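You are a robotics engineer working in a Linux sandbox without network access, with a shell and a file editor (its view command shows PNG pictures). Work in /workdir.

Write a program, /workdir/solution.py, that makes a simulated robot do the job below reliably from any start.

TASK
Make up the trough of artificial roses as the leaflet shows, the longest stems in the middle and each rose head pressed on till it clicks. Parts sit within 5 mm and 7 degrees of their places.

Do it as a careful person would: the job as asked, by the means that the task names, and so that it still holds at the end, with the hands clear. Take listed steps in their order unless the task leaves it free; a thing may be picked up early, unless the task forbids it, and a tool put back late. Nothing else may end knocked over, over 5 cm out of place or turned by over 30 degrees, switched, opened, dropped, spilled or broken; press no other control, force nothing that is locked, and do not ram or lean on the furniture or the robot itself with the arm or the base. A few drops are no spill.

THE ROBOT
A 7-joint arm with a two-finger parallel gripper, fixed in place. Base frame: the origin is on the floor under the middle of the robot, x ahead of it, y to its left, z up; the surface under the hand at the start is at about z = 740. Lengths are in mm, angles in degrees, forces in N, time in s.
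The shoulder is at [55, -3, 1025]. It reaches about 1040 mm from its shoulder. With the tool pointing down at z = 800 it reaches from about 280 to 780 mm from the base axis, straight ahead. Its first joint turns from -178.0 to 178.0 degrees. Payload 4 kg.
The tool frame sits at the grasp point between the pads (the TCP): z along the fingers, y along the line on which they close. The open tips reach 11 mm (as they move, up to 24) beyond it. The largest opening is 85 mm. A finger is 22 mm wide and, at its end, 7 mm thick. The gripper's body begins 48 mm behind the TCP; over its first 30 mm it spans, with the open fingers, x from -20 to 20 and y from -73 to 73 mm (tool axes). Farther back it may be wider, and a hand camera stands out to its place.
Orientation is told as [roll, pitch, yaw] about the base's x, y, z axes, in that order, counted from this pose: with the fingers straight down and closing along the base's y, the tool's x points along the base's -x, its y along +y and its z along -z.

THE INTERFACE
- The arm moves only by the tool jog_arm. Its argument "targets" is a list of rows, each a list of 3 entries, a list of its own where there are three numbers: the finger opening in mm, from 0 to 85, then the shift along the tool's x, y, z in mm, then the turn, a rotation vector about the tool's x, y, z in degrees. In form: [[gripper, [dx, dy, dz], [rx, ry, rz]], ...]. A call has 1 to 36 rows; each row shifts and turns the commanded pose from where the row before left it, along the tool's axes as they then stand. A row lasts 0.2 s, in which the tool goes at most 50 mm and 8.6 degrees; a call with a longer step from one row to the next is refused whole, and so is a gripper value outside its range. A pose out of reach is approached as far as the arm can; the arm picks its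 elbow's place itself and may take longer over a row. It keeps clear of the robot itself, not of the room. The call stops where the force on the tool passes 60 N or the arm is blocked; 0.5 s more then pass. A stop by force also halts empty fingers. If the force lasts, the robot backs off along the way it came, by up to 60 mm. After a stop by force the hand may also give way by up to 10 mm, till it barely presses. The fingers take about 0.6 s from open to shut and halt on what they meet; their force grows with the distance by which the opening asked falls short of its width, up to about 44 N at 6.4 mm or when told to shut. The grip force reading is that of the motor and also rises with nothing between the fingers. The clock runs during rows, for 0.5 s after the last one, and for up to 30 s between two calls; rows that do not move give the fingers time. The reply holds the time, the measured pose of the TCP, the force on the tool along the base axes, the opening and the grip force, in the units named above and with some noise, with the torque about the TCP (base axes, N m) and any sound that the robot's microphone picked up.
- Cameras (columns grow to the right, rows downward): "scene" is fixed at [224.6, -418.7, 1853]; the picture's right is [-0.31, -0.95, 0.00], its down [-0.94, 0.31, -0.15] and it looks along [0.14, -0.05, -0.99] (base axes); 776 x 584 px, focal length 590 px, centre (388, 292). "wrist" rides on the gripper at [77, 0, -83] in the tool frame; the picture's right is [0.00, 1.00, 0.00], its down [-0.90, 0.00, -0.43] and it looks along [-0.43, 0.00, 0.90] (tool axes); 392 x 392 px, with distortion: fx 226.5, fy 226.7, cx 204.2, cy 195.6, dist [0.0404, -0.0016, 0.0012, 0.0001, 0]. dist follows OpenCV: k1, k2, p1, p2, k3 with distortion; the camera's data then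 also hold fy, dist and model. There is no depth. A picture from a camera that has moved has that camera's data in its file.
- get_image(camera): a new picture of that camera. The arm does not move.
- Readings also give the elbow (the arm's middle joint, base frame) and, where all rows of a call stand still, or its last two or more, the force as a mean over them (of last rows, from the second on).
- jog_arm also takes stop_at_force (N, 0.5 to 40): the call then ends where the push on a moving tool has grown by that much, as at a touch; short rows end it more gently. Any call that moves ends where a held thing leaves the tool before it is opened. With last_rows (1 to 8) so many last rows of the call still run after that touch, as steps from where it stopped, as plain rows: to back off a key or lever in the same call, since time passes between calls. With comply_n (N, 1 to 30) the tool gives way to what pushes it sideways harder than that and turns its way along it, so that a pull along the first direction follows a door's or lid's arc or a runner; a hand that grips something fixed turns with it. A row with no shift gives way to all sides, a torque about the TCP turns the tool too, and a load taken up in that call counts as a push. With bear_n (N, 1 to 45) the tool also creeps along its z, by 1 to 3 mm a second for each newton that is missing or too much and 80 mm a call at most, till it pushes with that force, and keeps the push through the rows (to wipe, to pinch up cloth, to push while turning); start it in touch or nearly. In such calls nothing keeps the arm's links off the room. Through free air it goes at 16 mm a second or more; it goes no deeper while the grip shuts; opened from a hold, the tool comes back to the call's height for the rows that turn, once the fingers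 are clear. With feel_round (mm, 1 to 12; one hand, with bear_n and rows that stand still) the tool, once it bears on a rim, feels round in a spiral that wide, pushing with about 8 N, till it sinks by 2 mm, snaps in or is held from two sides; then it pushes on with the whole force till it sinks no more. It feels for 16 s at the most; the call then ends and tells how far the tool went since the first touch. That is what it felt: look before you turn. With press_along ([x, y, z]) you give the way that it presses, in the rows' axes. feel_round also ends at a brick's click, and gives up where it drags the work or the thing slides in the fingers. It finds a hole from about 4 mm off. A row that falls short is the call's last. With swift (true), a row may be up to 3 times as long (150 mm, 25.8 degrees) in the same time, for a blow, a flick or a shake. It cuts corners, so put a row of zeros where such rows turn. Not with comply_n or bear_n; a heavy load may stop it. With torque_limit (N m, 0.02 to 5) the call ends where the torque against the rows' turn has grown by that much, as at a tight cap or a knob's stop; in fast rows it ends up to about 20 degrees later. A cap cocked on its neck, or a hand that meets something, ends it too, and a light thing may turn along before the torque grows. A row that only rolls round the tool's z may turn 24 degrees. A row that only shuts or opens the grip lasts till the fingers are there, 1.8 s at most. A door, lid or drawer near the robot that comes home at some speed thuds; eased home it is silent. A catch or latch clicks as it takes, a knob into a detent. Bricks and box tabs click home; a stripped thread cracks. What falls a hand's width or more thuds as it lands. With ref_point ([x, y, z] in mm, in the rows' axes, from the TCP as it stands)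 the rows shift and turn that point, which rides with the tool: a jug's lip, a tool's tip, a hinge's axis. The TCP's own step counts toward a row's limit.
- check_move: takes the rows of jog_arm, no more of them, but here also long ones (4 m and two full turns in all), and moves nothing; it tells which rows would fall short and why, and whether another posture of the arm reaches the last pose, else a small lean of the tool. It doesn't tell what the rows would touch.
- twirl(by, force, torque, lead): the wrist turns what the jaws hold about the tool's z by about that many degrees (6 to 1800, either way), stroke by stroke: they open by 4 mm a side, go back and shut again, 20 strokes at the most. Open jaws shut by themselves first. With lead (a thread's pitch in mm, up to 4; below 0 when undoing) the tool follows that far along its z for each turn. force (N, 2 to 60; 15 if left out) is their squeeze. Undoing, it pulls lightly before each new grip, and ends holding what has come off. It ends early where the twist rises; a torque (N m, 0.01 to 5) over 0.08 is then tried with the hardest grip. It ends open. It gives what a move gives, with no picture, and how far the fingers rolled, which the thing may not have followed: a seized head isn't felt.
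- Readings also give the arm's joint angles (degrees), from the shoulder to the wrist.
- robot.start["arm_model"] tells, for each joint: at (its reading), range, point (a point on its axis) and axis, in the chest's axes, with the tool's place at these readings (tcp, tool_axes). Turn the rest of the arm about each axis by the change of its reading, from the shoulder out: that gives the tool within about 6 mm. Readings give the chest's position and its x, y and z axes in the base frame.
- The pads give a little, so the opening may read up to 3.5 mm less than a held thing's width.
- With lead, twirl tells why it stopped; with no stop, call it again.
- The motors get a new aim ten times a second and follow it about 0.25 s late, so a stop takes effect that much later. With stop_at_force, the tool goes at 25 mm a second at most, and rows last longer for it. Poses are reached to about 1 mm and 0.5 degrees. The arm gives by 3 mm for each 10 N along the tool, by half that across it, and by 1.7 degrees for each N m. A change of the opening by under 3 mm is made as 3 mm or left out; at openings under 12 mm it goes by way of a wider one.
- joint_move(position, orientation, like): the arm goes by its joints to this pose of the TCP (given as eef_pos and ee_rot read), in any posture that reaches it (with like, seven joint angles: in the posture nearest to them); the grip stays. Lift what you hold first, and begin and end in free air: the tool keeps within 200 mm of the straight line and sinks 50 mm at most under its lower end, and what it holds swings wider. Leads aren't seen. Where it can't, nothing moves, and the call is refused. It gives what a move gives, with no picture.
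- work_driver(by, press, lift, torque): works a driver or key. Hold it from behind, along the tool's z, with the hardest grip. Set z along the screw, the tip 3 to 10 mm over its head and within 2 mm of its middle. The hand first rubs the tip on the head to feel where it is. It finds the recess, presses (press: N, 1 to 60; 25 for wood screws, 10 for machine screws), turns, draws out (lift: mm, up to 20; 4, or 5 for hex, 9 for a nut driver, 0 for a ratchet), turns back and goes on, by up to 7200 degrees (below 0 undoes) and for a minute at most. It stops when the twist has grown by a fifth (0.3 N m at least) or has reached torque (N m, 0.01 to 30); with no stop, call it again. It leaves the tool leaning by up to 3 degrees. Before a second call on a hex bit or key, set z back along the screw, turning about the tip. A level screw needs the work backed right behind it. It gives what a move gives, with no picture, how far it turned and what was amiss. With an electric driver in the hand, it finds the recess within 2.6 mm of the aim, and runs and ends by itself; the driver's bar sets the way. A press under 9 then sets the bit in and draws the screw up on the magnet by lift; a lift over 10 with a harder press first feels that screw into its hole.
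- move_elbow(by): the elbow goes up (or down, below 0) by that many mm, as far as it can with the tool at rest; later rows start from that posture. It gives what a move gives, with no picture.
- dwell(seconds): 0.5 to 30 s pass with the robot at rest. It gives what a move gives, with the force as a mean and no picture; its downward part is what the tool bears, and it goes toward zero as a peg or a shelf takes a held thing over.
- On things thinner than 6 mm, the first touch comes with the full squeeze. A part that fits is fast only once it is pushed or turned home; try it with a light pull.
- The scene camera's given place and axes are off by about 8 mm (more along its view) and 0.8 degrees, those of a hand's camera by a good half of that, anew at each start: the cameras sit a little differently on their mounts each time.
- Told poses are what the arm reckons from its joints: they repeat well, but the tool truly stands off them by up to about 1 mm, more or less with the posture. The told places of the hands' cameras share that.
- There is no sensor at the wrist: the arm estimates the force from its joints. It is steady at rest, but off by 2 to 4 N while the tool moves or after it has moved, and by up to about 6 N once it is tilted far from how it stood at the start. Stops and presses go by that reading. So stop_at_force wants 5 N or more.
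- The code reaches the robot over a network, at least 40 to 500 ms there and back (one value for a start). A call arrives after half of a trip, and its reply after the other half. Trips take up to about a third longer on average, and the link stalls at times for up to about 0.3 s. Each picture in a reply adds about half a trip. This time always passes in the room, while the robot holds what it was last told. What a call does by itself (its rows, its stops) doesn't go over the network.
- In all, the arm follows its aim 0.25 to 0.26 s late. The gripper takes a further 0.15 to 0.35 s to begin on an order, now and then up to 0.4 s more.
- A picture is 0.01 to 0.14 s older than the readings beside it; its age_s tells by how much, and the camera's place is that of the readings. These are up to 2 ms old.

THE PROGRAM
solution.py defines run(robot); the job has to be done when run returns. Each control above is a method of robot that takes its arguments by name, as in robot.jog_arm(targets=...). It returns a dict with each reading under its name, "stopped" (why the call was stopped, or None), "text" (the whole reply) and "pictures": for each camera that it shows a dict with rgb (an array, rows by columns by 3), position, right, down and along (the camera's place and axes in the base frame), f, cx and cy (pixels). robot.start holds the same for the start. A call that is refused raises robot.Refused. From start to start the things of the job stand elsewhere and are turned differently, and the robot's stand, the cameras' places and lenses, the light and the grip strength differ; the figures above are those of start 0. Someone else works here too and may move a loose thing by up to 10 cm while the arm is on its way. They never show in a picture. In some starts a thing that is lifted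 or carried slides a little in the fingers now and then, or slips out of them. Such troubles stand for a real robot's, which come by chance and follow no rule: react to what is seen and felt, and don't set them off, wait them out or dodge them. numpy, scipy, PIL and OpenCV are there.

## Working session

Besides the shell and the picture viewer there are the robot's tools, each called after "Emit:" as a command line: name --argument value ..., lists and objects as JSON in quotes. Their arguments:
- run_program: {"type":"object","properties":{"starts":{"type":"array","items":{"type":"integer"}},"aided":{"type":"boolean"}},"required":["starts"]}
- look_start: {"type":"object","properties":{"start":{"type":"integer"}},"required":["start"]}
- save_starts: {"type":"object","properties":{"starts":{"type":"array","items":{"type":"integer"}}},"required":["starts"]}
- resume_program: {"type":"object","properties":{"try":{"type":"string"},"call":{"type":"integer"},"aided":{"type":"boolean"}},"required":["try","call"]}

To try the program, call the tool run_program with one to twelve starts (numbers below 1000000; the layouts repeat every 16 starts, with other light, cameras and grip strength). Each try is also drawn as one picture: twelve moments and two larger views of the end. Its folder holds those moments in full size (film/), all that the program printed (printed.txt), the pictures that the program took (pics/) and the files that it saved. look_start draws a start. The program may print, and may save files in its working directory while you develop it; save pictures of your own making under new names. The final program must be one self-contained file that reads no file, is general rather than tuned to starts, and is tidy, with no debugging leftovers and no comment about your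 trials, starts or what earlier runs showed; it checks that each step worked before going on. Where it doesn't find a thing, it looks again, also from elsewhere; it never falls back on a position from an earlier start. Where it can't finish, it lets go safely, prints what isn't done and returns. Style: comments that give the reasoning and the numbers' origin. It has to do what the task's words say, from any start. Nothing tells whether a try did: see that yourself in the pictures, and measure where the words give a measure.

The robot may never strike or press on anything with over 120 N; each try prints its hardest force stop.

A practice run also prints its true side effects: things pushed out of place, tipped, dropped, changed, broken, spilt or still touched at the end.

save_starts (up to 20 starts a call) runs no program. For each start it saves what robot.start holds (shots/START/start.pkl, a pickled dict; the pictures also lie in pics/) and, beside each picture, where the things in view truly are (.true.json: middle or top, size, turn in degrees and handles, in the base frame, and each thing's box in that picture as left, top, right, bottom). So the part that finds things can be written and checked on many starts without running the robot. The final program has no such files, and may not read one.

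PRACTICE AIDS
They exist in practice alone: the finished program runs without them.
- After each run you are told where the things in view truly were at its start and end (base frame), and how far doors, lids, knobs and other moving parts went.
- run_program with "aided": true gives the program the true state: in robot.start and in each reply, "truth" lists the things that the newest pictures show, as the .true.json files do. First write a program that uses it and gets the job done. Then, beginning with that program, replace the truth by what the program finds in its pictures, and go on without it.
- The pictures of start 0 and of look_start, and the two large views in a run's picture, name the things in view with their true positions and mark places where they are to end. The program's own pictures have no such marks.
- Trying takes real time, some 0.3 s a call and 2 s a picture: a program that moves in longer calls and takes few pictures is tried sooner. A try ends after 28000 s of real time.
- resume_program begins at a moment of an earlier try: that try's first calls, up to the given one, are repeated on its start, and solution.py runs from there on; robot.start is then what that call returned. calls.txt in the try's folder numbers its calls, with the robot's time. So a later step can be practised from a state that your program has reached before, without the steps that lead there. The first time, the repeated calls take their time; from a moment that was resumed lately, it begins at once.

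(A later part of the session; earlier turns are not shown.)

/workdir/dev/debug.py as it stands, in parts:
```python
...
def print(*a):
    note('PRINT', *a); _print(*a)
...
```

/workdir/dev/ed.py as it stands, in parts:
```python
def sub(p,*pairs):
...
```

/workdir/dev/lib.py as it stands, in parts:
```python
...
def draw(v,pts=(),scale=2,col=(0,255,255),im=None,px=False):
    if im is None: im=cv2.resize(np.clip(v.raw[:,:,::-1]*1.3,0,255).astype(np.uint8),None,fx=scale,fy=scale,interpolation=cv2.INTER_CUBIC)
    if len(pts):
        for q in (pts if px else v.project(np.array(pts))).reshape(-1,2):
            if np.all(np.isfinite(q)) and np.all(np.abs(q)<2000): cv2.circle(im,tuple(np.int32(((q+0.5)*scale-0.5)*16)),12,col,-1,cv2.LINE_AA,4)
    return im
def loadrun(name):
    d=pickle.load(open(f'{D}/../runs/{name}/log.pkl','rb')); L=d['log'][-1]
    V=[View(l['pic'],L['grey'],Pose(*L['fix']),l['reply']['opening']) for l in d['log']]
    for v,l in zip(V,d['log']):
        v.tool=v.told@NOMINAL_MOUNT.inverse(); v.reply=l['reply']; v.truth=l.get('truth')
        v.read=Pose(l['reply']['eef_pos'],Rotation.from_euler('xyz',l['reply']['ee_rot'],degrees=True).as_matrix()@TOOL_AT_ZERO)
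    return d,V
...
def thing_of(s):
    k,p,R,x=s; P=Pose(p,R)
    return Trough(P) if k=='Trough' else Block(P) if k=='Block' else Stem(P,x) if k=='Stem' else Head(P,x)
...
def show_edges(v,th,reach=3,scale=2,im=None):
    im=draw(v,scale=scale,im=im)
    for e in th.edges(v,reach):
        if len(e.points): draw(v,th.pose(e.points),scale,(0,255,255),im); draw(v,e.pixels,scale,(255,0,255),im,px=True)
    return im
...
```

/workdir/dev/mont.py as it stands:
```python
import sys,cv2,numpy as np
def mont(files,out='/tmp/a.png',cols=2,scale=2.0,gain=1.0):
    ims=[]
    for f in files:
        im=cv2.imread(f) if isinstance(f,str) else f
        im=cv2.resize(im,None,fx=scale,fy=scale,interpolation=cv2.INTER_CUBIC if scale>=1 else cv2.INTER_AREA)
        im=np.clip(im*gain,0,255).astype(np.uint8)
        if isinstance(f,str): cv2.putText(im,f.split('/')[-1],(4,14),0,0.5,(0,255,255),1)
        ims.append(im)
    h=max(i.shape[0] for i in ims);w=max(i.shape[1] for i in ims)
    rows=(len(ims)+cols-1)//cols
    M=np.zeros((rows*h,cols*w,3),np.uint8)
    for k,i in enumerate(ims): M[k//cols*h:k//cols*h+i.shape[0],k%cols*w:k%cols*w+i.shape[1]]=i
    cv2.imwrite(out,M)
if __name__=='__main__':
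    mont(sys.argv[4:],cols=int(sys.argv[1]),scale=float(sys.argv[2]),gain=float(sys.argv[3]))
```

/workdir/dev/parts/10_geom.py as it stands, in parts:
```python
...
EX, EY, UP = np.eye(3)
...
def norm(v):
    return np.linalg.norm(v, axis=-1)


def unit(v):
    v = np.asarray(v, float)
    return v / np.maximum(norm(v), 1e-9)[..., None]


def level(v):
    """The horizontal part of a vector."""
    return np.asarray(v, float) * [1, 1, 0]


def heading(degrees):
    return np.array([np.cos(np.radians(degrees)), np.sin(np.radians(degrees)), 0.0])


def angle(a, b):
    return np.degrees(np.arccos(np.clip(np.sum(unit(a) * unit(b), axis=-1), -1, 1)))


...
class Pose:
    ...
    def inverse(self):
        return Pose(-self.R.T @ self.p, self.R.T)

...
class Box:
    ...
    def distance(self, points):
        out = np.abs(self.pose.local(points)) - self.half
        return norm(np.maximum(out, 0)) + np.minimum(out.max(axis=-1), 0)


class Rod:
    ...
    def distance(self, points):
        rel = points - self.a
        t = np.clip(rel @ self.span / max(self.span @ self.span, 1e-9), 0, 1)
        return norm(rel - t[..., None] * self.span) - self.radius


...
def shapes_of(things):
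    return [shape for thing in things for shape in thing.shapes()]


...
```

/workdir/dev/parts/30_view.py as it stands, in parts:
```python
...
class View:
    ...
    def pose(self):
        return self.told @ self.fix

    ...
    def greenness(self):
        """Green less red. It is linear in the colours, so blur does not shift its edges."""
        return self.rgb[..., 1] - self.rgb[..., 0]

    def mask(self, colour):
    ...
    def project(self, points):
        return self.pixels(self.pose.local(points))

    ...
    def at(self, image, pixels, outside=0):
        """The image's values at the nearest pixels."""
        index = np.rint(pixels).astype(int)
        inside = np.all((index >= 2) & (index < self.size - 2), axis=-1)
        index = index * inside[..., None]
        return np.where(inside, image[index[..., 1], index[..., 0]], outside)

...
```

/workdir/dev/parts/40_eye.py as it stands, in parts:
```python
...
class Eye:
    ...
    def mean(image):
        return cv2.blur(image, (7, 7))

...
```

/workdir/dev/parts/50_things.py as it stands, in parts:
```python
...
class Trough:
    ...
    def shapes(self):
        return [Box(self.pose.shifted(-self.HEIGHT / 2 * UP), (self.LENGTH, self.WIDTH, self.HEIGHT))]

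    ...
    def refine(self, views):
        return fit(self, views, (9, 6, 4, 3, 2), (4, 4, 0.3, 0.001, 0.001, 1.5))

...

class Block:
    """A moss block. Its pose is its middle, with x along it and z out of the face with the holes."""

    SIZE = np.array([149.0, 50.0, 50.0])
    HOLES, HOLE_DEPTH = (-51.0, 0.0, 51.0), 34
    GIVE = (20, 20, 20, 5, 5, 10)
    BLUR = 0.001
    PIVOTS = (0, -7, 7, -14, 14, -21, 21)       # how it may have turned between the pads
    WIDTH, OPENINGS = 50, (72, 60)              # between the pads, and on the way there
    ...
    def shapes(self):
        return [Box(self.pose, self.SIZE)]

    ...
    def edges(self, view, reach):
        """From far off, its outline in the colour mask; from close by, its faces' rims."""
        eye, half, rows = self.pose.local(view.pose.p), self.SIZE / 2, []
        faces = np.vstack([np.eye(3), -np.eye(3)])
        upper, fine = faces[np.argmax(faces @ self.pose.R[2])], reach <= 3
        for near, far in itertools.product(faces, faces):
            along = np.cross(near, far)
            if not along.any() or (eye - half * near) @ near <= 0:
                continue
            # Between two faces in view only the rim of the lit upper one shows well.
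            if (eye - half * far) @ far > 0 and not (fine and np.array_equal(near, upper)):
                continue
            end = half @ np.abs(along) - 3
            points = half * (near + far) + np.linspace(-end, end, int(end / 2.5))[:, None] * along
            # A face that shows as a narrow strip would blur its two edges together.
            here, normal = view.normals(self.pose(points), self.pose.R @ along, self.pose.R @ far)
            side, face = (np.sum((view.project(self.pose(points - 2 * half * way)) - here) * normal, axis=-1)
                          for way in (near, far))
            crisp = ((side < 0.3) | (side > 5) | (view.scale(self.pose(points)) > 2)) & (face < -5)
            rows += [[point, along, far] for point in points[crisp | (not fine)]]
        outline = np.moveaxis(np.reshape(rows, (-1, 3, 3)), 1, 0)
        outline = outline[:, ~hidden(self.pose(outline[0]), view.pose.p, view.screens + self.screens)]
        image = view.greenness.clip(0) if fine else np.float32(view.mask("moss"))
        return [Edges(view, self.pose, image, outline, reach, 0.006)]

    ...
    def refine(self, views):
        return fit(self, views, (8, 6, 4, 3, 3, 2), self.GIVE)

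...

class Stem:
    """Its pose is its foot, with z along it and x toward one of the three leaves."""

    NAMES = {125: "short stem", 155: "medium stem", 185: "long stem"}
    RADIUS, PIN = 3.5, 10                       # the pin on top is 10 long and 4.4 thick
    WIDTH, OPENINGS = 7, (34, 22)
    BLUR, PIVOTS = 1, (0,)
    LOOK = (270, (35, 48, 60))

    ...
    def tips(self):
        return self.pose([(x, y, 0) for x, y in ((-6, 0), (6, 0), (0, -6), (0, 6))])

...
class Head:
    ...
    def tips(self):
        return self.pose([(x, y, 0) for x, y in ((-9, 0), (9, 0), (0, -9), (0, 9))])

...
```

```bash
cd /workdir && cat dev/parts/60_job.py; cat dev/lib.py dev/n.sh dev/f.sh
```

```text
# ---------------------------------------------------------------------------------------------
# Taking, carrying and letting go
# ---------------------------------------------------------------------------------------------
RISE = 50                                       # grips are reached from this far above
CLEAR = 45                                      # and left by going back this far along the fingers


def way_up(R):
    """The steepest direction that stays between the pads."""
    return unit(UP - R[..., 2:, 1] * R[..., 1])


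def raised(poses, heights=(0, 5, 10)):
    """Where a thing may be let go over these poses, so that the fingers keep off what is under it."""
    return [pose.shifted(height * UP) for height in heights for pose in poses]


class Hand:
    def __init__(self, arm, eye, scene):
        self.arm, self.eye, self.scene = arm, eye, scene
        self.held = None
        self.in_hand = None                     # the held thing's pose in the tool frame
        self.origin = self.gripped = None       # its pose and its in_hand as the fingers closed

    def _rate(self, tools, shapes, opening, width):
        """Costs of tool poses at which the fingers work between opening and width; inf if ruled out."""
        arm, p, R = self.arm, np.array([tool.p for tool in tools]), np.array([tool.R for tool in tools])
        up, back = way_up(R), -R[..., 2]
        ease = np.min([arm.ease(p + way, R) for way in (0, RISE * up, CLEAR * back)], axis=0)
        room = np.where(ease > 0, np.inf, -1)
        for way, gap in [(0, width)] + [(way, opening) for way in (0, 12 * up, 28 * up, RISE * up, CLEAR * back)]:
            left = room > 0.5
            if left.any():
                room[left] = np.minimum(room[left], arm.clearance((p + way)[left], R[left], shapes, gap))
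        return np.where(room > 0.5, 4 * (10 - room).clip(0) + 30 * (2.5 - room).clip(0) + 1.5 * (14 - ease).clip(0), np.inf)

    def choose_end(self, thing, in_hand, ends):
        """The best of the thing's possible end poses for this grip, or the first of equals: (cost, pose)."""
        tools = [end @ in_hand.inverse() for end in ends]
        costs = self._rate(tools, self.scene.shapes(thing), thing.WIDTH + 10, thing.WIDTH)
        return costs.min(), ends[costs.argmin()]

    def choose_grip(self, thing, grips, ends, pose=None):
        """The best grip that also suits one of the end poses: (cost, grip, opening).

        With pose, the thing is thought to be there.
        """
        tools = [(pose or thing.pose) @ grip for grip, _ in grips]
        shapes, choices = self.scene.shapes(thing), []
        for narrow, opening in enumerate(thing.OPENINGS):
            costs = self._rate(tools, shapes, opening, thing.WIDTH)
            choices += [(cost + own + 12 * narrow, grip, opening) for cost, (grip, own) in zip(costs, grips)]
        best = (np.inf, None, OPEN)
        for cost, grip, opening in sorted(choices, key=lambda choice: choice[0])[:15 if pose else 100]:
            if cost >= best[0]:
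                break
            cost += self.choose_end(thing, grip.inverse(), ends)[0]
            if cost < best[0]:
                best = (cost, grip, opening)
        return best

    def take(self, name, ends):
        """Picks up the handiest loose part of that name, gripped so that it can go to one of the ends.

        A part that is awkward to grip is first laid down at a better place, and so is one that lies on it.
        """
        scene = self.scene
        for shifts_left in (3, 2, 1, 0):
            rated = [(self.choose_grip(thing, thing.grips(), ends)[0], thing) for thing in scene.loose if thing.name == name]
            cost, thing = min(rated, key=lambda pair: min(pair[0], 500) + 100 * len(scene.lying_on(pair[1])))
            plans = [(other, scene.resting_places(other), np.inf) for other in scene.lying_on(thing)]
            if cost > 75:
                plans.append((thing, self._handy_places(thing, ends, cost - 25), cost - 30))
            plans = [(part, places) for part, places, most in plans
                     if places and self.choose_grip(part, part.holds(), raised(places))[0] < most]
            if not (plans and shifts_left):
                break
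            part, places = plans[0]
            self.pick(part, part.holds, raised(places))
            scene.loose.append(self.lay(places))
        return self.pick(thing, thing.grips, ends)

    def _handy_places(self, thing, ends, most):
        """Some free places from which taking the thing to the ends would cost less than most."""
        trial, rated = copy.copy(thing), []
        for trial.pose in self.scene.resting_places(thing):
            rated.append((self.choose_grip(thing, trial.grips(), ends, trial.pose)[0], trial.pose))
        return [place for cost, place in rated if cost < min(most, min(cost for cost, _ in rated) + 20)]

    def pick(self, thing, grips, ends):
        """Measures a loose part, takes it by the best that the function grips offers, and lifts it."""
        arm, scene = self.arm, self.scene
        views = scene.inspect(thing)
        scene.measure(thing, views)
        _, grip, opening = self.choose_grip(thing, grips(), ends)
        if grip is None:
            raise Setback(f"the {thing.name} can't be reached")
        tool = thing.pose @ grip
        up = way_up(tool.R)
        arm.grip(opening)
        arm.travel(tool.shifted(RISE * up), scene.roomy())
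        # The arm's error differs by a millimetre between postures, so this picture counts most.
        scene.measure(thing, views + 3 * [self.eye.snap()])
        tool = thing.pose @ grip
        arm.line(tool.shifted(RISE * up))
        if arm.line(tool, 5, stop_at_force=7):
            arm.line(tool.shifted(RISE * up))
            raise Setback(f"the hand met something on its way to the {thing.name}")
        arm.grip(0)
        if not self._fills(thing):
            arm.grip(opening)
            arm.line(tool.shifted(RISE * up))
            raise Setback(f"the fingers did not close on the {thing.name}")
        scene.loose.remove(thing)
        self.held, self.origin, self.gripped = thing, thing.pose, grip.inverse()
        thing.on_peg = False
        self._hold(self.gripped)
        if arm.line(tool.shifted(40 * up), 10):
            raise Setback(f"the {thing.name} did not come up")
        return thing

    def _fills(self, thing):
        """Whether the opening fits the thing; the pads give 3.5, and a block held aslant reads wider."""
        return -4 < self.arm.gap - thing.WIDTH < 6

    def _hold(self, in_hand):
        balls = self.held.balls()
        self.in_hand, self.arm.load = in_hand, np.c_[in_hand(balls[:, :3]), balls[:, 3]]

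    def sight(self, target, marks, end):
        """Two pictures of the target's marks from beside the pose end, which also gauge the held thing.

        With the hand turned as it will be there, the arm's own errors are the same, and drop out.
        """
        arm, scene, thing = self.arm, self.scene, self.held
        shapes, screens = scene.roomy(), scene.shapes(target)
        greens = shapes_of(t for t in scene.loose + scene.placed if isinstance(t, (Block, Stem)))
        ends = [end.shifted(reach * heading(a)) for reach in (55, 80) for a in range(0, 360, 30)]
        costs = []
        for pose in ends:
            thing.pose, tool = pose, pose @ self.in_hand.inverse()
            view, p, R = self.eye.foresee(tool), tool.p[None], tool.R[None]
            unseen = ~view.shows(view.project(marks)) | hidden(marks, view.pose.p, screens + thing.shapes())
            # Green on green gives no edges: follow the lines of sight on beyond the points.
            past = [points + 12 * unit(points - view.pose.p) for points in (marks, thing.tips())]
            muddled = sum(hidden(points, 2 * points - view.pose.p, greens).mean() for points in past)
            free = arm.ease(p, R)[0] > 1 and arm.clearance(p, R, shapes, load=arm.load)[0] > 10
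            costs.append(3 * unseen.mean() + 2 * muddled + norm(pose.p - end.p) / 200 if free else np.inf)
        sides = [self.eye.foresee(pose @ self.in_hand.inverse()).pose.p - marks.mean(axis=0) for pose in ends]
        pairs = [(costs[i] + 1.1 * costs[j] - min(angle(level(sides[i]), level(sides[j])), 70) / 35, i, j)
                 for i, j in itertools.permutations(range(len(ends)), 2)]
        cost, *chosen = min(pairs)
        if cost == np.inf:
            raise Setback(f"there is no room beside the {target.name}")
        views = []
        for k in chosen:
            arm.travel(ends[k] @ self.in_hand.inverse(), shapes)
            views.append(self.eye.snap())
            self.gauge(views[-1])
        return views

    def gauge(self, view, screens=()):
        """Measures how the thing sits now.

        A shift along the camera's line of sight does not show. So each measure starts from the
        grip, and expects what happens there: the thing slides the way it hangs, now or as it was
        lifted, and a block that has met something turns between the pads.
        """
        thing, tool, view = self.held, view.tool, copy.copy(view)
        thing.screens, view.screens = list(screens), []
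        up = way_up(tool.R)
        hang = Pose(tool.p, axes(up, np.cross(tool.y, up)))
        across = 0.7 + 2.5 * norm(level(tool.R @ self.gripped.R @ self.origin.R[2]))
        best = (0.3, tool @ self.in_hand)
        for pivot, slide in itertools.product(thing.PIVOTS, (0, 8)):
            thing.pose = (tool.nudged((0, 0, 0, 0, pivot, 0)) @ self.gripped).shifted(-slide * up)
            agreed = fit(thing, [view], (12, 8, 5, 3, 3, 2), (across, 0.7, 4, 0.7, 0.4 * len(thing.PIVOTS), 0.7), hang)
            if agreed > best[0] + 0.05:
                best = (agreed, thing.pose)
            if agreed > 0.55:
                break
        thing.pose = best[1]
        self._hold(tool.inverse() @ thing.pose)
        return best[0]

    def suppose(self, offset):
        """After a miss: takes the thing to sit that far off along the pads, where pictures tell least."""
        self._hold(self.in_hand.shifted(offset * unit(np.cross(EY, self.arm.aim.R[2]))))

    def lower(self, path, force=7):
        """Takes the held thing through the poses of a path until it bears; gives the height that is left."""
        arm, tools = self.arm, [pose @ self.in_hand.inverse() for pose in path]
        arm.travel(tools[0].shifted(8 * UP), self.scene.shapes())
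        self.eye.snap()                         # for where the tool truly is, to half a millimetre
        arm.line(tools[0])
        rows = [row for a, b in zip(tools, tools[1:]) for row in a.steps_to(b, 3, 1.5) + [b, b]]
        arm.follow(rows, stop_at_force=force)
        if not self._fills(self.held):
            raise Setback(f"the {self.held.name} has slipped out")
        return (arm.pose.p - tools[-1].p)[2]

    def back_off(self, height):
        self.arm.line(self.arm.aim.shifted(height * UP), 10)

    def lay(self, places):
        """Sets the held thing down at the best of these poses."""
        cost, end = self.choose_end(self.held, self.in_hand, raised(places))
        if cost == np.inf:
            raise Setback(f"there is no place for the {self.held.name}")
        self.lower([end.shifted(25 * UP), end])
        thing = self.release()
        thing.pose = min(places, key=lambda place: norm(place.p - end.p) + norm(place.turn_to(end)))
        return thing

    def put_back(self):
        """Sets down what is still held: where it came from, or else on a free place."""
        if self.held:
            self.arm.grip(0)
        for back in (True, False):
            if self.held and self._fills(self.held):
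                with contextlib.suppress(Setback):
                    self.lay([self.origin] if back else self.scene.resting_places(self.held))
        self.held = self.arm.load = None
        self.arm.grip(OPEN)

    def release(self):
        """Opens and lifts the hand clear; gives the thing."""
        arm, thing = self.arm, self.held
        thing.pose, self.held, arm.load = arm.pose @ self.in_hand, None, None
        arm.grip(thing.WIDTH + 10)
        arm.follow([arm.aim])
        arm.line(arm.aim.shifted(-CLEAR * arm.aim.z), 10)
        return thing


# ---------------------------------------------------------------------------------------------
# The job
# ---------------------------------------------------------------------------------------------
def spins(place, z=UP):
    """Poses at a place for a round thing, turned every way."""
    return [Pose(place, axes(z, heading(a))) for a in range(0, 360, 15)]


class Job:
    def __init__(self, robot):
        self.arm = Arm(robot)
        self.eye = Eye(robot, self.arm)
        self.scene = Scene(self.arm, self.eye)
        self.hand = Hand(self.arm, self.eye, self.scene)

    def seat_block(self, bay):
        scene, hand, trough = self.scene, self.hand, self.scene.trough

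        def seats():
            return [trough.pose.nudged((Trough.BAYS[bay], 0, 25 - Trough.DEPTH, 0, 0, flip)) for flip in (0, 180)]

        def ends():
            return raised(seats(), (10, 14, 18))    # the fingers have to stay over the rim

        block = hand.take(Block.name, ends())
        for _ in range(3):
            end = hand.choose_end(block, hand.in_hand, ends())[1]
            views = hand.sight(trough, trough.landmarks(bay), end.shifted(65 * UP))
            before = trough.pose
            scene.track_trough(bay, views)
            end = trough.pose @ before.inverse() @ end
            # Sliding the trough takes 5 N. A block that catches turns in the fingers, which only a picture tells.
            hand.lower(trough.way_in(bay, end), force=14)
            hand.gauge(self.eye.snap(), trough.shapes())
            if trough.pose.local(block.corners() - 50 * block.pose.z)[:, 2].max() < -4:
                break
            hand.back_off(50)
        else:
            raise Setback("the block does not go into its bay")
        hand.release()
        block.pose, scene.blocks[bay] = max(seats(), key=lambda seat: seat.x @ end.x), block
        scene.confirm(block)

    def plant_stem(self, hole):
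        scene, hand, trough = self.scene, self.hand, self.scene.trough
        stem = hand.take(STEMS[hole], spins(scene.hole(hole)))
        for offset in (0, 4, -4, 8, -8):        # a hole catches the foot from 3.5 off
            end = hand.choose_end(stem, hand.in_hand, spins(scene.hole(hole)))[1]
            scene.track_trough(hole // 3, hand.sight(trough, trough.landmarks(hole // 3), end.shifted(60 * UP)))
            hand.suppose(offset)
            end = Pose(scene.hole(hole), axes(UP, end.x))
            if hand.lower([end.shifted(40 * UP), end]) < 15:
                break
            hand.back_off(30)
        else:
            raise Setback("the stem does not go into its hole")
        hand.release()
        stem.pose, scene.stems[hole] = end, stem
        scene.confirm(stem)

    def press_head(self, hole):
        arm, scene, hand, stem = self.arm, self.scene, self.hand, self.scene.stems[hole]
        head = hand.take(HEADS[hole], spins(stem.top - Head.SOCKET * UP))
        for offset in (0, 3, -3, 6, -6):
            end = hand.choose_end(head, hand.in_hand, spins(stem.top - Head.SOCKET * UP))[1]
            views = hand.sight(stem, stem.pose([(0, 0, stem.length - z) for z in (2, 15, 30)]), end.shifted(32 * UP))
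            with contextlib.suppress(Setback):
                scene.measure(scene.trough, views)
            try:
                scene.measure(stem, views)
            except Setback:
                scene.measure(stem, scene.inspect(stem))
            hand.suppose(offset)
            end = Pose(stem.top - Head.SOCKET * stem.pose.z, axes(stem.pose.z, end.x))
            arm.sounds = ""
            if 3 < hand.lower([end.shifted(16 * end.z), end.shifted(-4 * end.z)]) < 9:
                break
            hand.back_off(20)
        else:
            raise Setback("the head does not go onto its stem")
        # A stem has 2 degrees of play in its hole. Set plumb, it stays so, and the head is in its place.
        stem.pose = Pose(scene.hole(hole), axes(UP, stem.pose.x))
        end = Pose(stem.top - Head.SOCKET * UP, axes(UP, end.x))
        tool = end @ hand.in_hand.inverse()

        def push(height):
            arm.line(Pose(level(tool.p) + height * UP, tool.R), 1)

        # The arm gives 0.3 mm for each newton, so each step adds 5 N. The head slides in the fingers from 45 N.
        touch = arm.pose.p[2]
        for depth in np.arange(6, 16, 1.5):
            push(touch - depth)
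            if "snap" in arm.sounds or arm.force[2] > 40:
                break
        push(arm.pose.p[2] + 0.3)
        if "snap" not in arm.sounds:
            raise Setback("the head does not click")
        hand.release()
        head.pose, scene.heads[hole] = end, head
        scene.confirm(head)

    def steps(self):
        """What is left to do, in the leaflet's order: the steps, their places and the parts' names."""
        scene, holes = self.scene, (0, 5, 1, 4, 2, 3)
        return ([(self.seat_block, bay, Block.name) for bay in (0, 1) if bay not in scene.blocks]
                + [(self.plant_stem, hole, STEMS[hole]) for hole in holes if hole not in scene.stems]
                + [(self.press_head, hole, HEADS[hole]) for hole in holes if hole not in scene.heads])

    def work(self):
        """Gives up after six setbacks in a row that no further part in its place has made good."""
        scene, setbacks, fewest = self.scene, 0, len(KIT)
        while self.steps() and setbacks < 6:
            try:
                if not scene.known:
                    scene.survey()
                step, place, _ = self.steps()[0]
                step(place)
                if len(self.steps()) < fewest:
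                    setbacks, fewest = 0, len(self.steps())
            except Setback as setback:
                print(f"Setback: {setback}.")
                setbacks, scene.known = setbacks + 1, False
                self.hand.put_back()
        with contextlib.suppress(Setback):
            scene.withdraw()
        left = [name for _, _, name in self.steps()]
        print(f"Not done. Not in place: {', '.join(left)}." if left else "The trough is made up.")


def run(robot):
    Job(robot).work()
import glob,pickle,sys,os
D=os.path.dirname(os.path.abspath(__file__))
for f in sorted(glob.glob(D+'/parts/*.py')): exec(compile(open(f).read(),f,'exec'),globals())
sys.path.insert(0,D)
from mont import mont
def load(s):
    d=pickle.load(open(f'{D}/../data/s{s}.pkl','rb'))
    grey=np.median([table_grey(L['pic']['rgb']) for L in d['log'][:7]],0)
    V=[View(L['pic'],grey,opening=L['reply']['opening']) for L in d['log']]
    for v,L in zip(V,d['log']):
        v.tool=Pose(L['reply']['eef_pos'],Rotation.from_euler('xyz',L['reply']['ee_rot'],degrees=True).as_matrix()@TOOL_AT_ZERO)
    return d,V,Pose(*d['K'])
def draw(v,pts=(),scale=2,col=(0,255,255),im=None,px=False):
    if im is None: im=cv2.resize(np.clip(v.raw[:,:,::-1]*1.3,0,255).astype(np.uint8),None,fx=scale,fy=scale,interpolation=cv2.INTER_CUBIC)
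    if len(pts):
        for q in (pts if px else v.project(np.array(pts))).reshape(-1,2):
            if np.all(np.isfinite(q)) and np.all(np.abs(q)<2000): cv2.circle(im,tuple(np.int32(((q+0.5)*scale-0.5)*16)),12,col,-1,cv2.LINE_AA,4)
    return im
def loadrun(name):
    d=pickle.load(open(f'{D}/../runs/{name}/log.pkl','rb')); L=d['log'][-1]
    V=[View(l['pic'],L['grey'],Pose(*L['fix']),l['reply']['opening']) for l in d['log']]
    for v,l in zip(V,d['log']):
        v.tool=v.told@NOMINAL_MOUNT.inverse(); v.reply=l['reply']; v.truth=l.get('truth')
        v.read=Pose(l['reply']['eef_pos'],Rotation.from_euler('xyz',l['reply']['ee_rot'],degrees=True).as_matrix()@TOOL_AT_ZERO)
    return d,V
def truths(d,word): return [t for t in d['start']['truth'] if word in t['name']]
def centre(th):
    if isinstance(th,Stem): return th.pose((0,0,th.length/2))
    if isinstance(th,Block): return th.pose.p
    return th.pose((0,0,22))
def compare(things,T):
    out=[]
    for th in things:
        t=min(T,key=lambda t:norm(centre(th)-t['centre']))
        out.append(f"{th.name[:4]}{'' if t['name']==th.name else '!!'+t['name']} d{norm(centre(th)-t['centre']):.1f} t{angle(th.pose.z,UP):.0f}/{t['tilt']:.0f} q{getattr(th,'q',0):.2f} s{np.round(getattr(th,'s',0),2 if isinstance(th,Block) else 0)}")
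    return f'{len(things)}/{len(T)} '+' | '.join(out)
def thing_of(s):
    k,p,R,x=s; P=Pose(p,R)
    return Trough(P) if k=='Trough' else Block(P) if k=='Block' else Stem(P,x) if k=='Stem' else Head(P,x)
def topmap(K,sets,size=(700,500),scale=1):
    im=np.zeros((size[1]*2*scale//1,size[0]*2*scale//1,3),np.uint8)
    for pts,col in sets:
        for q in K.local(pts): cv2.circle(im,(int((q[0]+size[0])*scale),int((size[1]-q[1])*scale)),1,col,-1)
    return im
def show_edges(v,th,reach=3,scale=2,im=None):
    im=draw(v,scale=scale,im=im)
    for e in th.edges(v,reach):
        if len(e.points): draw(v,th.pose(e.points),scale,(0,255,255),im); draw(v,e.pixels,scale,(255,0,255),im,px=True)
    return im
def loadjob(name,call=None):
    d,V=loadrun(name); S=d['saves'][call if call is not None else max(d['saves'])]
    class R: start=d['start']
    job=Job(R); sc=job.scene
    job.eye.fix,job.eye.grey=Pose(*S['fix']),S['grey']; job.arm.mount=NOMINAL_MOUNT@job.eye.fix
    sc.table,sc.trough,sc.loose,sc.known=S['table'],thing_of(S['trough'][0]),[thing_of(x) for x in S['loose']],True
    sc.blocks,sc.stems,sc.heads=[{k:thing_of(v) for k,v in q.items()} for q in S['placed']]
    sc.clutter,sc.berth=[Cloud(S['clutter'],4)],[Cloud(S['berth'],20)]
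    sc.fixed=[Slab(sc.table)]+[Box(Pose(p,R),2*h) for p,R,h in S['fixed']]
    sc.board=sc.fixed[1]
    return d,V,job
#!/bin/bash
# notes, condensed
for d in "$@"; do echo "## $d"; sed -e "s/stopped in row \([0-9]*\): the force on the tool changed.*tool got/TOUCH r\1/" -e 's/; the commanded pose is now the measured one//' -e 's/array//' -e 's/  */ /g' -e 's/rose //g' /workdir/runs/$d/notes.txt | grep -v '^ [a-z].* err\['; done
#!/bin/bash
# notes around setbacks: f.sh RUN LINES_BEFORE MAX
/workdir/dev/n.sh $1 | grep -v "grip .* inf None" | grep -B${2:-5} "PRINT Setb" | cut -c1-150 | head -${3:-40}
```

```bash
cd /workdir && cat /tmp/v.py; cat dev/ed.py; ls runs | tail -40 | tr '\n' ' '; for r in 021_start22 021_start29; do dev/n.sh $r | grep -E "PRINT|confirm .*moss|bloom" | cut -c1-170 | head -24; done
```

```text
import sys,os; sys.path.insert(0,'/workdir/dev')
from lib import *
R={}
for run in sorted(os.listdir('runs')):
    if run[:3] not in ('021',): continue
    d,V=loadrun(run); notes=open(f'runs/{run}/notes.txt').read().splitlines()
    conf=[eval(l.split('confirm ')[1].split(']')[0]+']') for l in notes if 'confirm' in l and 'moss' in l]
    for f in d['fits']:
        if 'before' not in f: continue
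        S=[thing_of(s) for s in f['scene']]; vs=[V[n] for n in f['views']]
        T=[t for v in vs for t in v.truth if 'moss' in t['name']]
        if f['before'][0][0]=='Block' and 'after' in f:
            b0=thing_of(f['before'][0]); kind='loose' if S[0].shapes()[0].distance(b0.pose.p)>0 else 'inbay'
        elif f['views'] in conf and 'after' in f:
            b0=[s for s in S if isinstance(s,Block)][-1]; kind='seat%d'%len(vs)
            b0.pose=thing_of(f['after'][0]).pose@S[0].pose.inverse()@b0.pose
        else: continue
        t=min(T,key=lambda t:norm(b0.pose.p-t['centre']))
        for blur in (0.001,0.5,1.5):
            b=copy.copy(b0); b.BLUR=blur; b.screens=shapes_of([s for s in S if norm(s.pose.p-b0.pose.p)>5])
            q=b.refine(vs)
            R.setdefault((kind,blur),[]).append([q,norm(level(b.pose.p-t['centre'])),b.pose.p[2]-t['centre'][2],abs(angle(b.pose.z,UP)-t['tilt']),norm(b.tips()-b0.tips()).max()])
for k,r in sorted(R.items()):
    r=np.array(r); print(k,len(r),'q min %.2f'%r[:,0].min(),'xy',np.percentile(r[:,1],(50,90,100)).round(1),'z',np.percentile(r[:,2],(0,50,100)).round(1),'tilt',np.percentile(r[:,3],(50,90,100)).round(1),'off',np.percentile(r[:,4],(50,90,100)).round(1))
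def sub(p,*pairs):
    p='/workdir/dev/'+p; s=open(p).read()
    for a,b in pairs:
        if isinstance(a,tuple):
            i=s.index(a[0]); j=s.index(a[1],i) if a[1] else len(s); s=s[:i]+b+s[j:]
        else:
            assert s.count(a)==1,(p,a,s.count(a)); s=s.replace(a,b)
    open(p,'w').write(s)
013_start0 013_start4 013_start8 014_start1 014_start8 015_start0 015_start1 015_start13 015_start3 015_start4 015_start8 016_start10 016_start12 016_start13 016_start14 016_start3 016_start4 016_start5 016_start8 017_start3 018_start3 019_start12 019_start13 019_start14 019_start3 019_start4 019_start5 020_start3 021_start18 021_start19 021_start20 021_start22 021_start23 021_start24 021_start25 021_start26 021_start28 021_start29 021_start30 021_start31 [78|p25] confirm [24, 25] moss block err[ 1. -0.4 0.1] t0.0/0 True q0.67 off 4.4
[110|p34] confirm [33, 34] moss block err[ 0.6 -0.4 -0. ] t0.0/0 False q0.79 off 11.8
[115|p36] confirm [33, 34, 35, 36] moss block err[ 0.7 -0.5 -0. ] t0.0/0 True q0.51 off 2.8
[375|p99] bloom [97, 98, 99] yellow head err[-1.4 0.6 -0.9] t0.0/0 True 192 {'clay': 6, 'green': 14, 'white': 35, 'wood': 15, 'yellow': 122}
[405|p105] PRINT Setback: the head does not click.
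[496|p128] bloom [126, 127, 128] yellow head err[ 0.2 0. -0.8] t0.0/0 True 430 {'clay': 24, 'white': 173, 'wood': 14, 'yellow': 219}
[534|p137] bloom [135, 136, 137] pink head err[-0.1 -0.6 -0.8] t0.0/0 True 207 {'clay': 14, 'green': 5, 'pink': 132, 'white': 53, 'wood': 3}
[575|p146] bloom [144, 145, 146] pink head err[-0.7 -0.8 -0.7] t0.0/0 True 408 {'clay': 9, 'green': 17, 'pink': 227, 'white': 147, 'wood': 8}
[614|p155] bloom [153, 154, 155] white head err[ 1.5 0.7 -0.8] t0.0/0 False 146 {'white': 146}
[620|p158] bloom [153, 154, 155, 156, 157, 158] white head err[ 1.5 0.7 -0.8] t0.0/0 True 161 {'pink': 8, 'white': 153}
[658|p167] bloom [165, 166, 167] white head err[ 0.9 1.7 -0.9] t0.0/1 False 81 {'white': 81}
[664|p170] bloom [165, 166, 167, 168, 169, 170] white head err[ 0.9 1.7 -0.9] t0.0/1 False 0 {}
[664|p170] PRINT Setback: the white head does not show in its place.
[715|p186] PRINT Setback: the fingers did not close on the white head.
[764|p203] PRINT Setback: the fingers did not close on the white head.
[818|p220] PRINT Setback: the fingers did not close on the white head.
[875|p237] PRINT Setback: the fingers did not close on the white head.
[931|p254] PRINT Setback: the fingers did not close on the white head.
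[933|p254] PRINT Not done. Not in place: white head.
[84|p26] confirm [25, 26] moss block err[0.3 0.1 0. ] t0.0/0 False q0.69 off 10.9
[91|p28] confirm [25, 26, 27, 28] moss block err[0.2 0.2 0. ] t0.0/0 True q0.59 off 4.0
[124|p37] confirm [36, 37] moss block err[ 0.5 -1.2 -0.1] t0.0/0 False q0.85 off 8.0
[130|p39] confirm [36, 37, 38, 39] moss block err[ 0.2 -1.4 0.5] t0.0/0 True q0.66 off 4.1
[424|p106] bloom [104, 105, 106] yellow head err[-1.7 -0.2 -1.1] t0.0/0 True 230 {'clay': 11, 'green': 3, 'white': 39, 'wood': 15, 'yellow': 162}
[467|p115] bloom [113, 114, 115] yellow head err[ 0.2 0.3 -0.8] t0.0/0 True 359 {'clay': 11, 'green': 10, 'white': 137, 'wood': 15, 'yellow': 186}
[509|p124] bloom [122, 123, 124] pink head err[-0. 0.1 -0.9] t0.0/0 True 364 {'clay': 25, 'green': 4, 'pink': 227, 'white': 98, 'wood': 10}
[547|p133] bloom [131, 132, 133] pink head err[ 0.3 0.1 -0.9] t0.0/0 True 453 {'clay': 12, 'green': 8, 'pink': 320, 'white': 109, 'wood': 4}
[590|p142] bloom [140, 141, 142] white head err[ 0.5 0.1 -1.1] t0.0/0 False 0 {}
[596|p145] bloom [140, 141, 142, 143, 144, 145] white head err[ 0.5 0.1 -1.1] t0.0/0 False 84 {'pink': 12, 'white': 72}
[596|p145] PRINT Setback: the white head does not show in its place.
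[705|p179] PRINT Setback: the head does not go onto its stem.
[774|p197] PRINT Setback: the fingers did not close on the white head.
[830|p214] PRINT Setback: the fingers did not close on the white head.
[892|p231] PRINT Setback: the fingers did not close on the white head.
[950|p248] PRINT Setback: the fingers did not close on the white head.
[952|p248] PRINT Not done. Not in place: white head, white head.
```

```bash
cd /workdir && cat > /tmp/v2.py <<'E'
import sys,os; sys.path.insert(0,'/workdir/dev')
from lib import *
ims=[]
for run,ns in (('021_start22',(33,34)),('021_start29',(25,26)),):
    d,V=loadrun(run)
    f=[f for f in d['fits'] if f.get('views')==list(ns)][0]
    S=[thing_of(s) for s in f['scene']]
    b0=[s for s in S if isinstance(s,Block)][-1]
    b0.pose=thing_of(f['after'][0]).pose@S[0].pose.inverse()@b0.pose
    b0.screens=shapes_of([s for s in S if norm(s.pose.p-b0.pose.p)>5])
    for n in ns:
        im=show_edges(V[n],b0,3,3); c=np.int32(V[n].project(b0.pose.p)*3)
        x,y=np.clip(c-300,0,392*3-600); ims.append(im[y:y+600,x:x+600])
mont(ims,cols=2,scale=0.9)
E
python3 /tmp/v2.py
```

```text
(no output)
```

View /tmp/a.png

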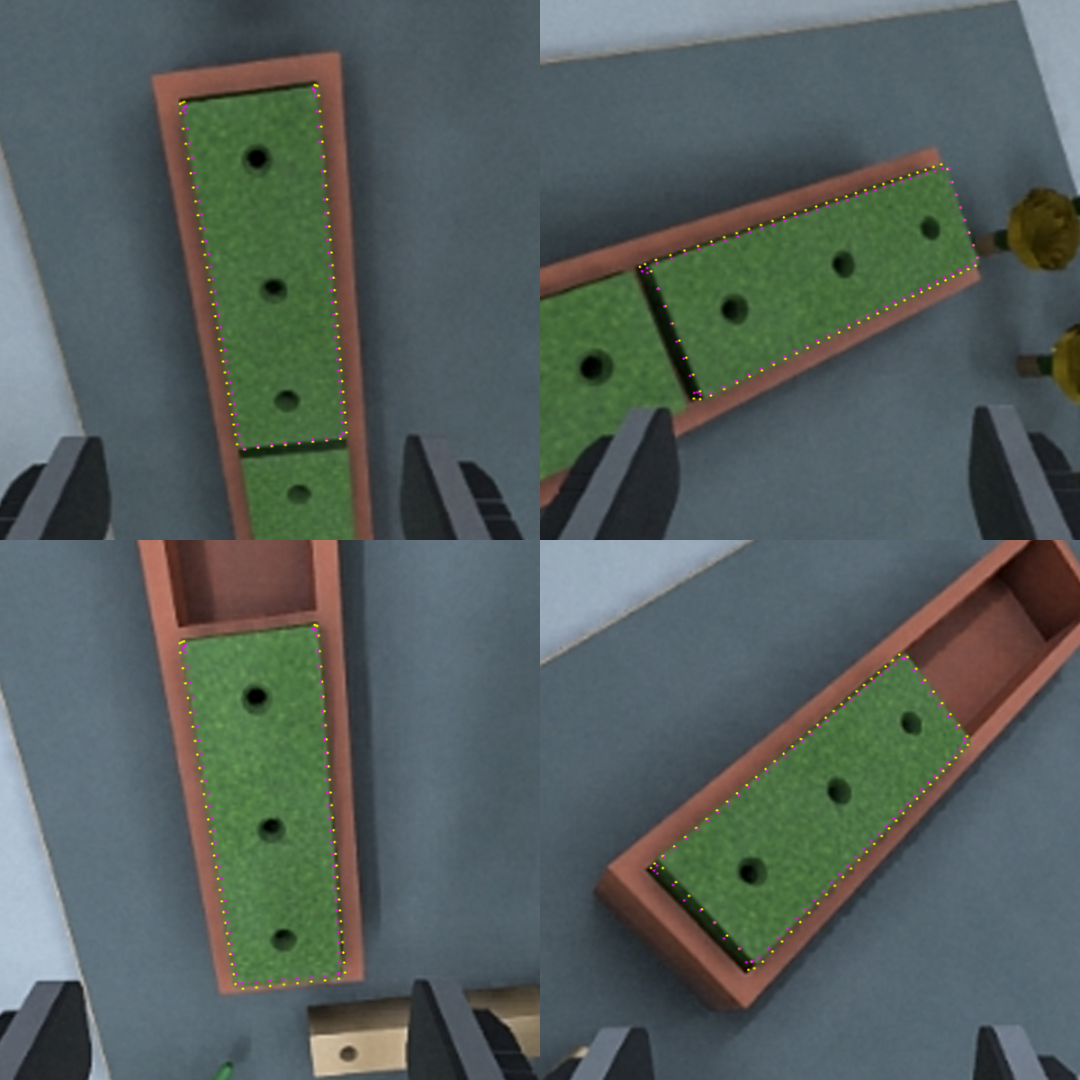

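```bash
cd /workdir && cat > /tmp/v.py <<'E'
import sys,os,inspect; sys.path.insert(0,'/workdir/dev')
from lib import *
import lib
src=open('dev/parts/50_things.py').read()
def variant(expr):
    s=src[src.index('class Block:'):src.index('class Stem:')].replace('view.greenness.clip(0) if fine',expr+' if fine')
    g=dict(vars(lib)); exec(s,g); return g['Block']
VAR={'clip0':variant('view.greenness.clip(0)'),'raw2':variant('(view.greenness.clip(0) if reach>2 else view.greenness)'),'raw':variant('view.greenness'),'c.06':variant('view.greenness.clip(-0.06)')}
R={}
for run in sorted(os.listdir('runs')):
    if run[:3] not in ('021',): continue
    d,V=loadrun(run); notes=open(f'runs/{run}/notes.txt').read().splitlines()
    conf=[eval(l.split('confirm ')[1].split(']')[0]+']') for l in notes if 'confirm' in l and 'moss' in l]
    for f in d['fits']:
        if 'before' not in f: continue
        S=[thing_of(s) for s in f['scene']]; vs=[V[n] for n in f['views']]
        T=[t for v in vs for t in v.truth if 'moss' in t['name']]
        if f['before'][0][0]=='Block' and 'after' in f:
            b0=thing_of(f['before'][0]); kind='loose' if S[0].shapes()[0].distance(b0.pose.p)>0 else 'inbay'
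        elif f['views'] in conf and 'after' in f and len(vs)==2:
            b0=[s for s in S if isinstance(s,Block)][-1]; kind='seat%d'%len(vs)
            b0.pose=thing_of(f['after'][0]).pose@S[0].pose.inverse()@b0.pose
        else: continue
        if kind=='inbay': continue
        t=min(T,key=lambda t:norm(b0.pose.p-t['centre']))
        for name,B in VAR.items():
          for blur in (0.001,0.5):
            b=B(b0.pose); b.BLUR=blur; b.screens=shapes_of([s for s in S if norm(s.pose.p-b0.pose.p)>5])
            q=b.refine(vs)
            R.setdefault((kind,name,blur),[]).append([q,norm(level(b.pose.p-t['centre'])),b.pose.p[2]-t['centre'][2],abs(angle(b.pose.z,UP)-t['tilt']),norm(b.tips()-b0.tips()).max()])
for k,r in sorted(R.items()):
    r=np.array(r); print(k,len(r),'q min %.2f'%r[:,0].min(),'xy',np.percentile(r[:,1],(50,90,100)).round(1),'z',np.percentile(r[:,2],(0,50,100)).round(1),'tilt',np.percentile(r[:,3],(50,90,100)).round(1),'off',np.percentile(r[:,4],(50,90,100)).round(1) if 'seat' in k[0] else '')
E
time python3 /tmp/v.py
```

```text
('loose', 'c.06', 0.001) 88 q min 0.52 xy [1.  1.6 2.2] z [-1.4 -0.2  1.5] tilt [0.8 2.2 5.9] off 
('loose', 'c.06', 0.5) 88 q min 0.67 xy [1.  1.6 2.2] z [-0.8  0.4  2.7] tilt [0.7 2.  5.3] off 
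('loose', 'clip0', 0.001) 88 q min 0.52 xy [0.9 1.5 2.2] z [-1.5 -0.2  1.5] tilt [0.7 1.9 5.4] off 
('loose', 'clip0', 0.5) 88 q min 0.62 xy [0.9 1.6 2.2] z [-1.1  0.5  2.6] tilt [0.6 1.9 7.2] off 
('loose', 'raw', 0.001) 88 q min 0.52 xy [0.9 1.5 2.2] z [-1.4 -0.2  1.5] tilt [0.7 1.9 5.4] off 
('loose', 'raw', 0.5) 88 q min 0.67 xy [0.9 1.6 2.2] z [-0.7  0.4  2.6] tilt [0.6 1.8 5.3] off 
('loose', 'raw2', 0.001) 88 q min 0.52 xy [0.9 1.5 2.2] z [-1.4 -0.2  1.5] tilt [0.7 1.9 5.4] off 
('loose', 'raw2', 0.5) 88 q min 0.62 xy [0.9 1.6 2.2] z [-0.7  0.4  2.6] tilt [0.6 1.9 5.3] off 
('seat2', 'c.06', 0.001) 15 q min 0.66 xy [1.9 3.1 4.8] z [-7.2 -3.5 -2.2] tilt [ 3.3  7.6 10.3] off [7.3 9.4 9.8]
('seat2', 'c.06', 0.5) 15 q min 0.86 xy [1.4 2.4 3.1] z [-5.1 -1.5  0.8] tilt [2.6 4.7 5.4] off [5.7 6.7 7.3]
('seat2', 'clip0', 0.001) 15 q min 0.44 xy [1.8 3.8 4.6] z [-6.8 -3.9 -2.3] tilt [ 2.5  8.  13.3] off [ 7.  10.7 12.5]
('seat2', 'clip0', 0.5) 15 q min 0.85 xy [1.3 2.3 2.9] z [-4.8 -1.4  1.2] tilt [2.3 4.8 5.2] off [5.  6.  6.8]
('seat2', 'raw', 0.001) 15 q min 0.66 xy [1.  1.6 1.6] z [-1.6 -1.  -0. ] tilt [2.7 3.5 3.7] off [4.1 6.8 7. ]
('seat2', 'raw', 0.5) 15 q min 0.74 xy [1.  1.4 1.8] z [-2.9 -1.6 -0.8] tilt [1.8 3.3 4. ] off [3.9 6.8 7.1]
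('seat2', 'raw2', 0.001) 15 q min 0.58 xy [0.6 1.3 1.4] z [-1.5 -0.6  0.2] tilt [1.7 2.8 3.8] off [2.8 3.9 4.2]
('seat2', 'raw2', 0.5) 15 q min 0.76 xy [1.  1.3 1.3] z [-2.7 -1.9 -0.5] tilt [2.  3.1 3.2] off [4.3 6.4 6.7]
real	1m56.577s
user	1m55.412s
sys	0m1.344s
```

```bash
cd /workdir && python3 - <<'E'
import sys; sys.path.insert(0,'/workdir/dev')
from ed import sub
sub('parts/50_things.py',
("""        image = view.greenness.clip(0) if fine else np.float32(view.mask("moss"))
""","""        # Until the edges are close, the clay's own, stronger ones are cut out of the greenness.
        image = view.greenness.clip(0 if reach > 2 else -1) if fine else np.float32(view.mask("moss"))
"""))
E
cat > /tmp/b.py <<'E'
import sys,os; sys.path.insert(0,'/workdir/dev')
from lib import *
ims=[]
for run in ('021_start22','021_start29','021_start31','015_start1'):
    d,V=loadrun(run); notes=open(f'runs/{run}/notes.txt').read().splitlines()
    for l in notes:
        if ' bloom ' not in l: continue
        ns=eval(l.split('bloom ')[1].split(']')[0]+']')[-3:]; col=l.split('] ')[2].split()[0]
        v=V[ns[0]]
        T=[t for t in v.truth if col in t['name'] and t['centre'][2]>880]
        if not T: continue
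        t=min(T,key=lambda t:angle(np.array(t['centre'])-v.pose.p,v.pose.z)); c=np.array(t['centre'])
        out=[]
        for dz,cc in ((6,c),(6,c+[0,0,0]+51*unit(np.cross(UP,c))*0)):
            pts=cc+np.array([r*heading(a)+dz*UP for r in (4,8,12,16) for a in range(0,360,15)])
            px=v.project(pts)
            out.append({k:round(float(v.at(v.mask(k),px).mean()),2) for k in ('green','pink','yellow','clay','wood','any')})
            break
        print(run[-2:],ns[0],col,out[0],'val %.2f'%np.median(v.at(v.rgb[...,1],px)))
        if len(ims)<12 and run!='015_start1':
            im=draw(v,pts[-24:],scale=2); q=np.int32(v.project(c)*2); x,y=np.clip(q-110,0,784-220); ims.append(im[y:y+220,x:x+220])
mont(ims,cols=6,scale=0.8)
E
python3 /tmp/b.py
```

```text
22 97 yellow {'green': 0.0, 'pink': 0.0, 'yellow': 0.99, 'clay': 0.0, 'wood': 0.0, 'any': 1.0} val 0.22
22 126 yellow {'green': 0.0, 'pink': 0.0, 'yellow': 1.0, 'clay': 0.0, 'wood': 0.0, 'any': 1.0} val 0.26
22 135 pink {'green': 0.0, 'pink': 1.0, 'yellow': 0.0, 'clay': 0.0, 'wood': 0.0, 'any': 1.0} val 0.11
22 144 pink {'green': 0.0, 'pink': 1.0, 'yellow': 0.0, 'clay': 0.0, 'wood': 0.0, 'any': 1.0} val 0.26
22 153 white {'green': 0.0, 'pink': 0.0, 'yellow': 0.0, 'clay': 0.0, 'wood': 0.0, 'any': 0.0} val 0.27
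22 156 white {'green': 0.0, 'pink': 0.0, 'yellow': 0.0, 'clay': 0.0, 'wood': 0.0, 'any': 0.0} val 0.38
22 165 white {'green': 0.0, 'pink': 0.0, 'yellow': 0.0, 'clay': 0.0, 'wood': 0.0, 'any': 0.0} val 0.28
22 168 white {'green': 0.0, 'pink': 0.0, 'yellow': 0.0, 'clay': 0.0, 'wood': 0.0, 'any': 0.0} val 0.36
29 104 yellow {'green': 0.0, 'pink': 0.0, 'yellow': 0.98, 'clay': 0.0, 'wood': 0.0, 'any': 1.0} val 0.23
29 113 yellow {'green': 0.0, 'pink': 0.0, 'yellow': 1.0, 'clay': 0.0, 'wood': 0.0, 'any': 1.0} val 0.37
29 122 pink {'green': 0.0, 'pink': 1.0, 'yellow': 0.0, 'clay': 0.0, 'wood': 0.0, 'any': 1.0} val 0.12
29 131 pink {'green': 0.0, 'pink': 1.0, 'yellow': 0.0, 'clay': 0.0, 'wood': 0.0, 'any': 1.0} val 0.14
29 140 white {'green': 0.0, 'pink': 0.0, 'yellow': 0.0, 'clay': 0.0, 'wood': 0.0, 'any': 0.0} val 0.34
29 143 white {'green': 0.0, 'pink': 0.0, 'yellow': 0.0, 'clay': 0.0, 'wood': 0.0, 'any': 0.0} val 0.42
31 216 yellow {'green': 0.0, 'pink': 0.0, 'yellow': 1.0, 'clay': 0.0, 'wood': 0.0, 'any': 1.0} val 0.24
31 225 yellow {'green': 0.0, 'pink': 0.0, 'yellow': 1.0, 'clay': 0.0, 'wood': 0.0, 'any': 1.0} val 0.26
31 234 pink {'green': 0.0, 'pink': 1.0, 'yellow': 0.0, 'clay': 0.0, 'wood': 0.0, 'any': 1.0} val 0.14
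31 243 pink {'green': 0.0, 'pink': 1.0, 'yellow': 0.0, 'clay': 0.0, 'wood': 0.0, 'any': 1.0} val 0.11
31 254 white {'green': 0.0, 'pink': 0.0, 'yellow': 0.0, 'clay': 0.0, 'wood': 0.0, 'any': 0.0} val 0.29
31 257 white {'green': 0.0, 'pink': 0.0, 'yellow': 0.0, 'clay': 0.0, 'wood': 0.0, 'any': 0.0} val 0.33
```

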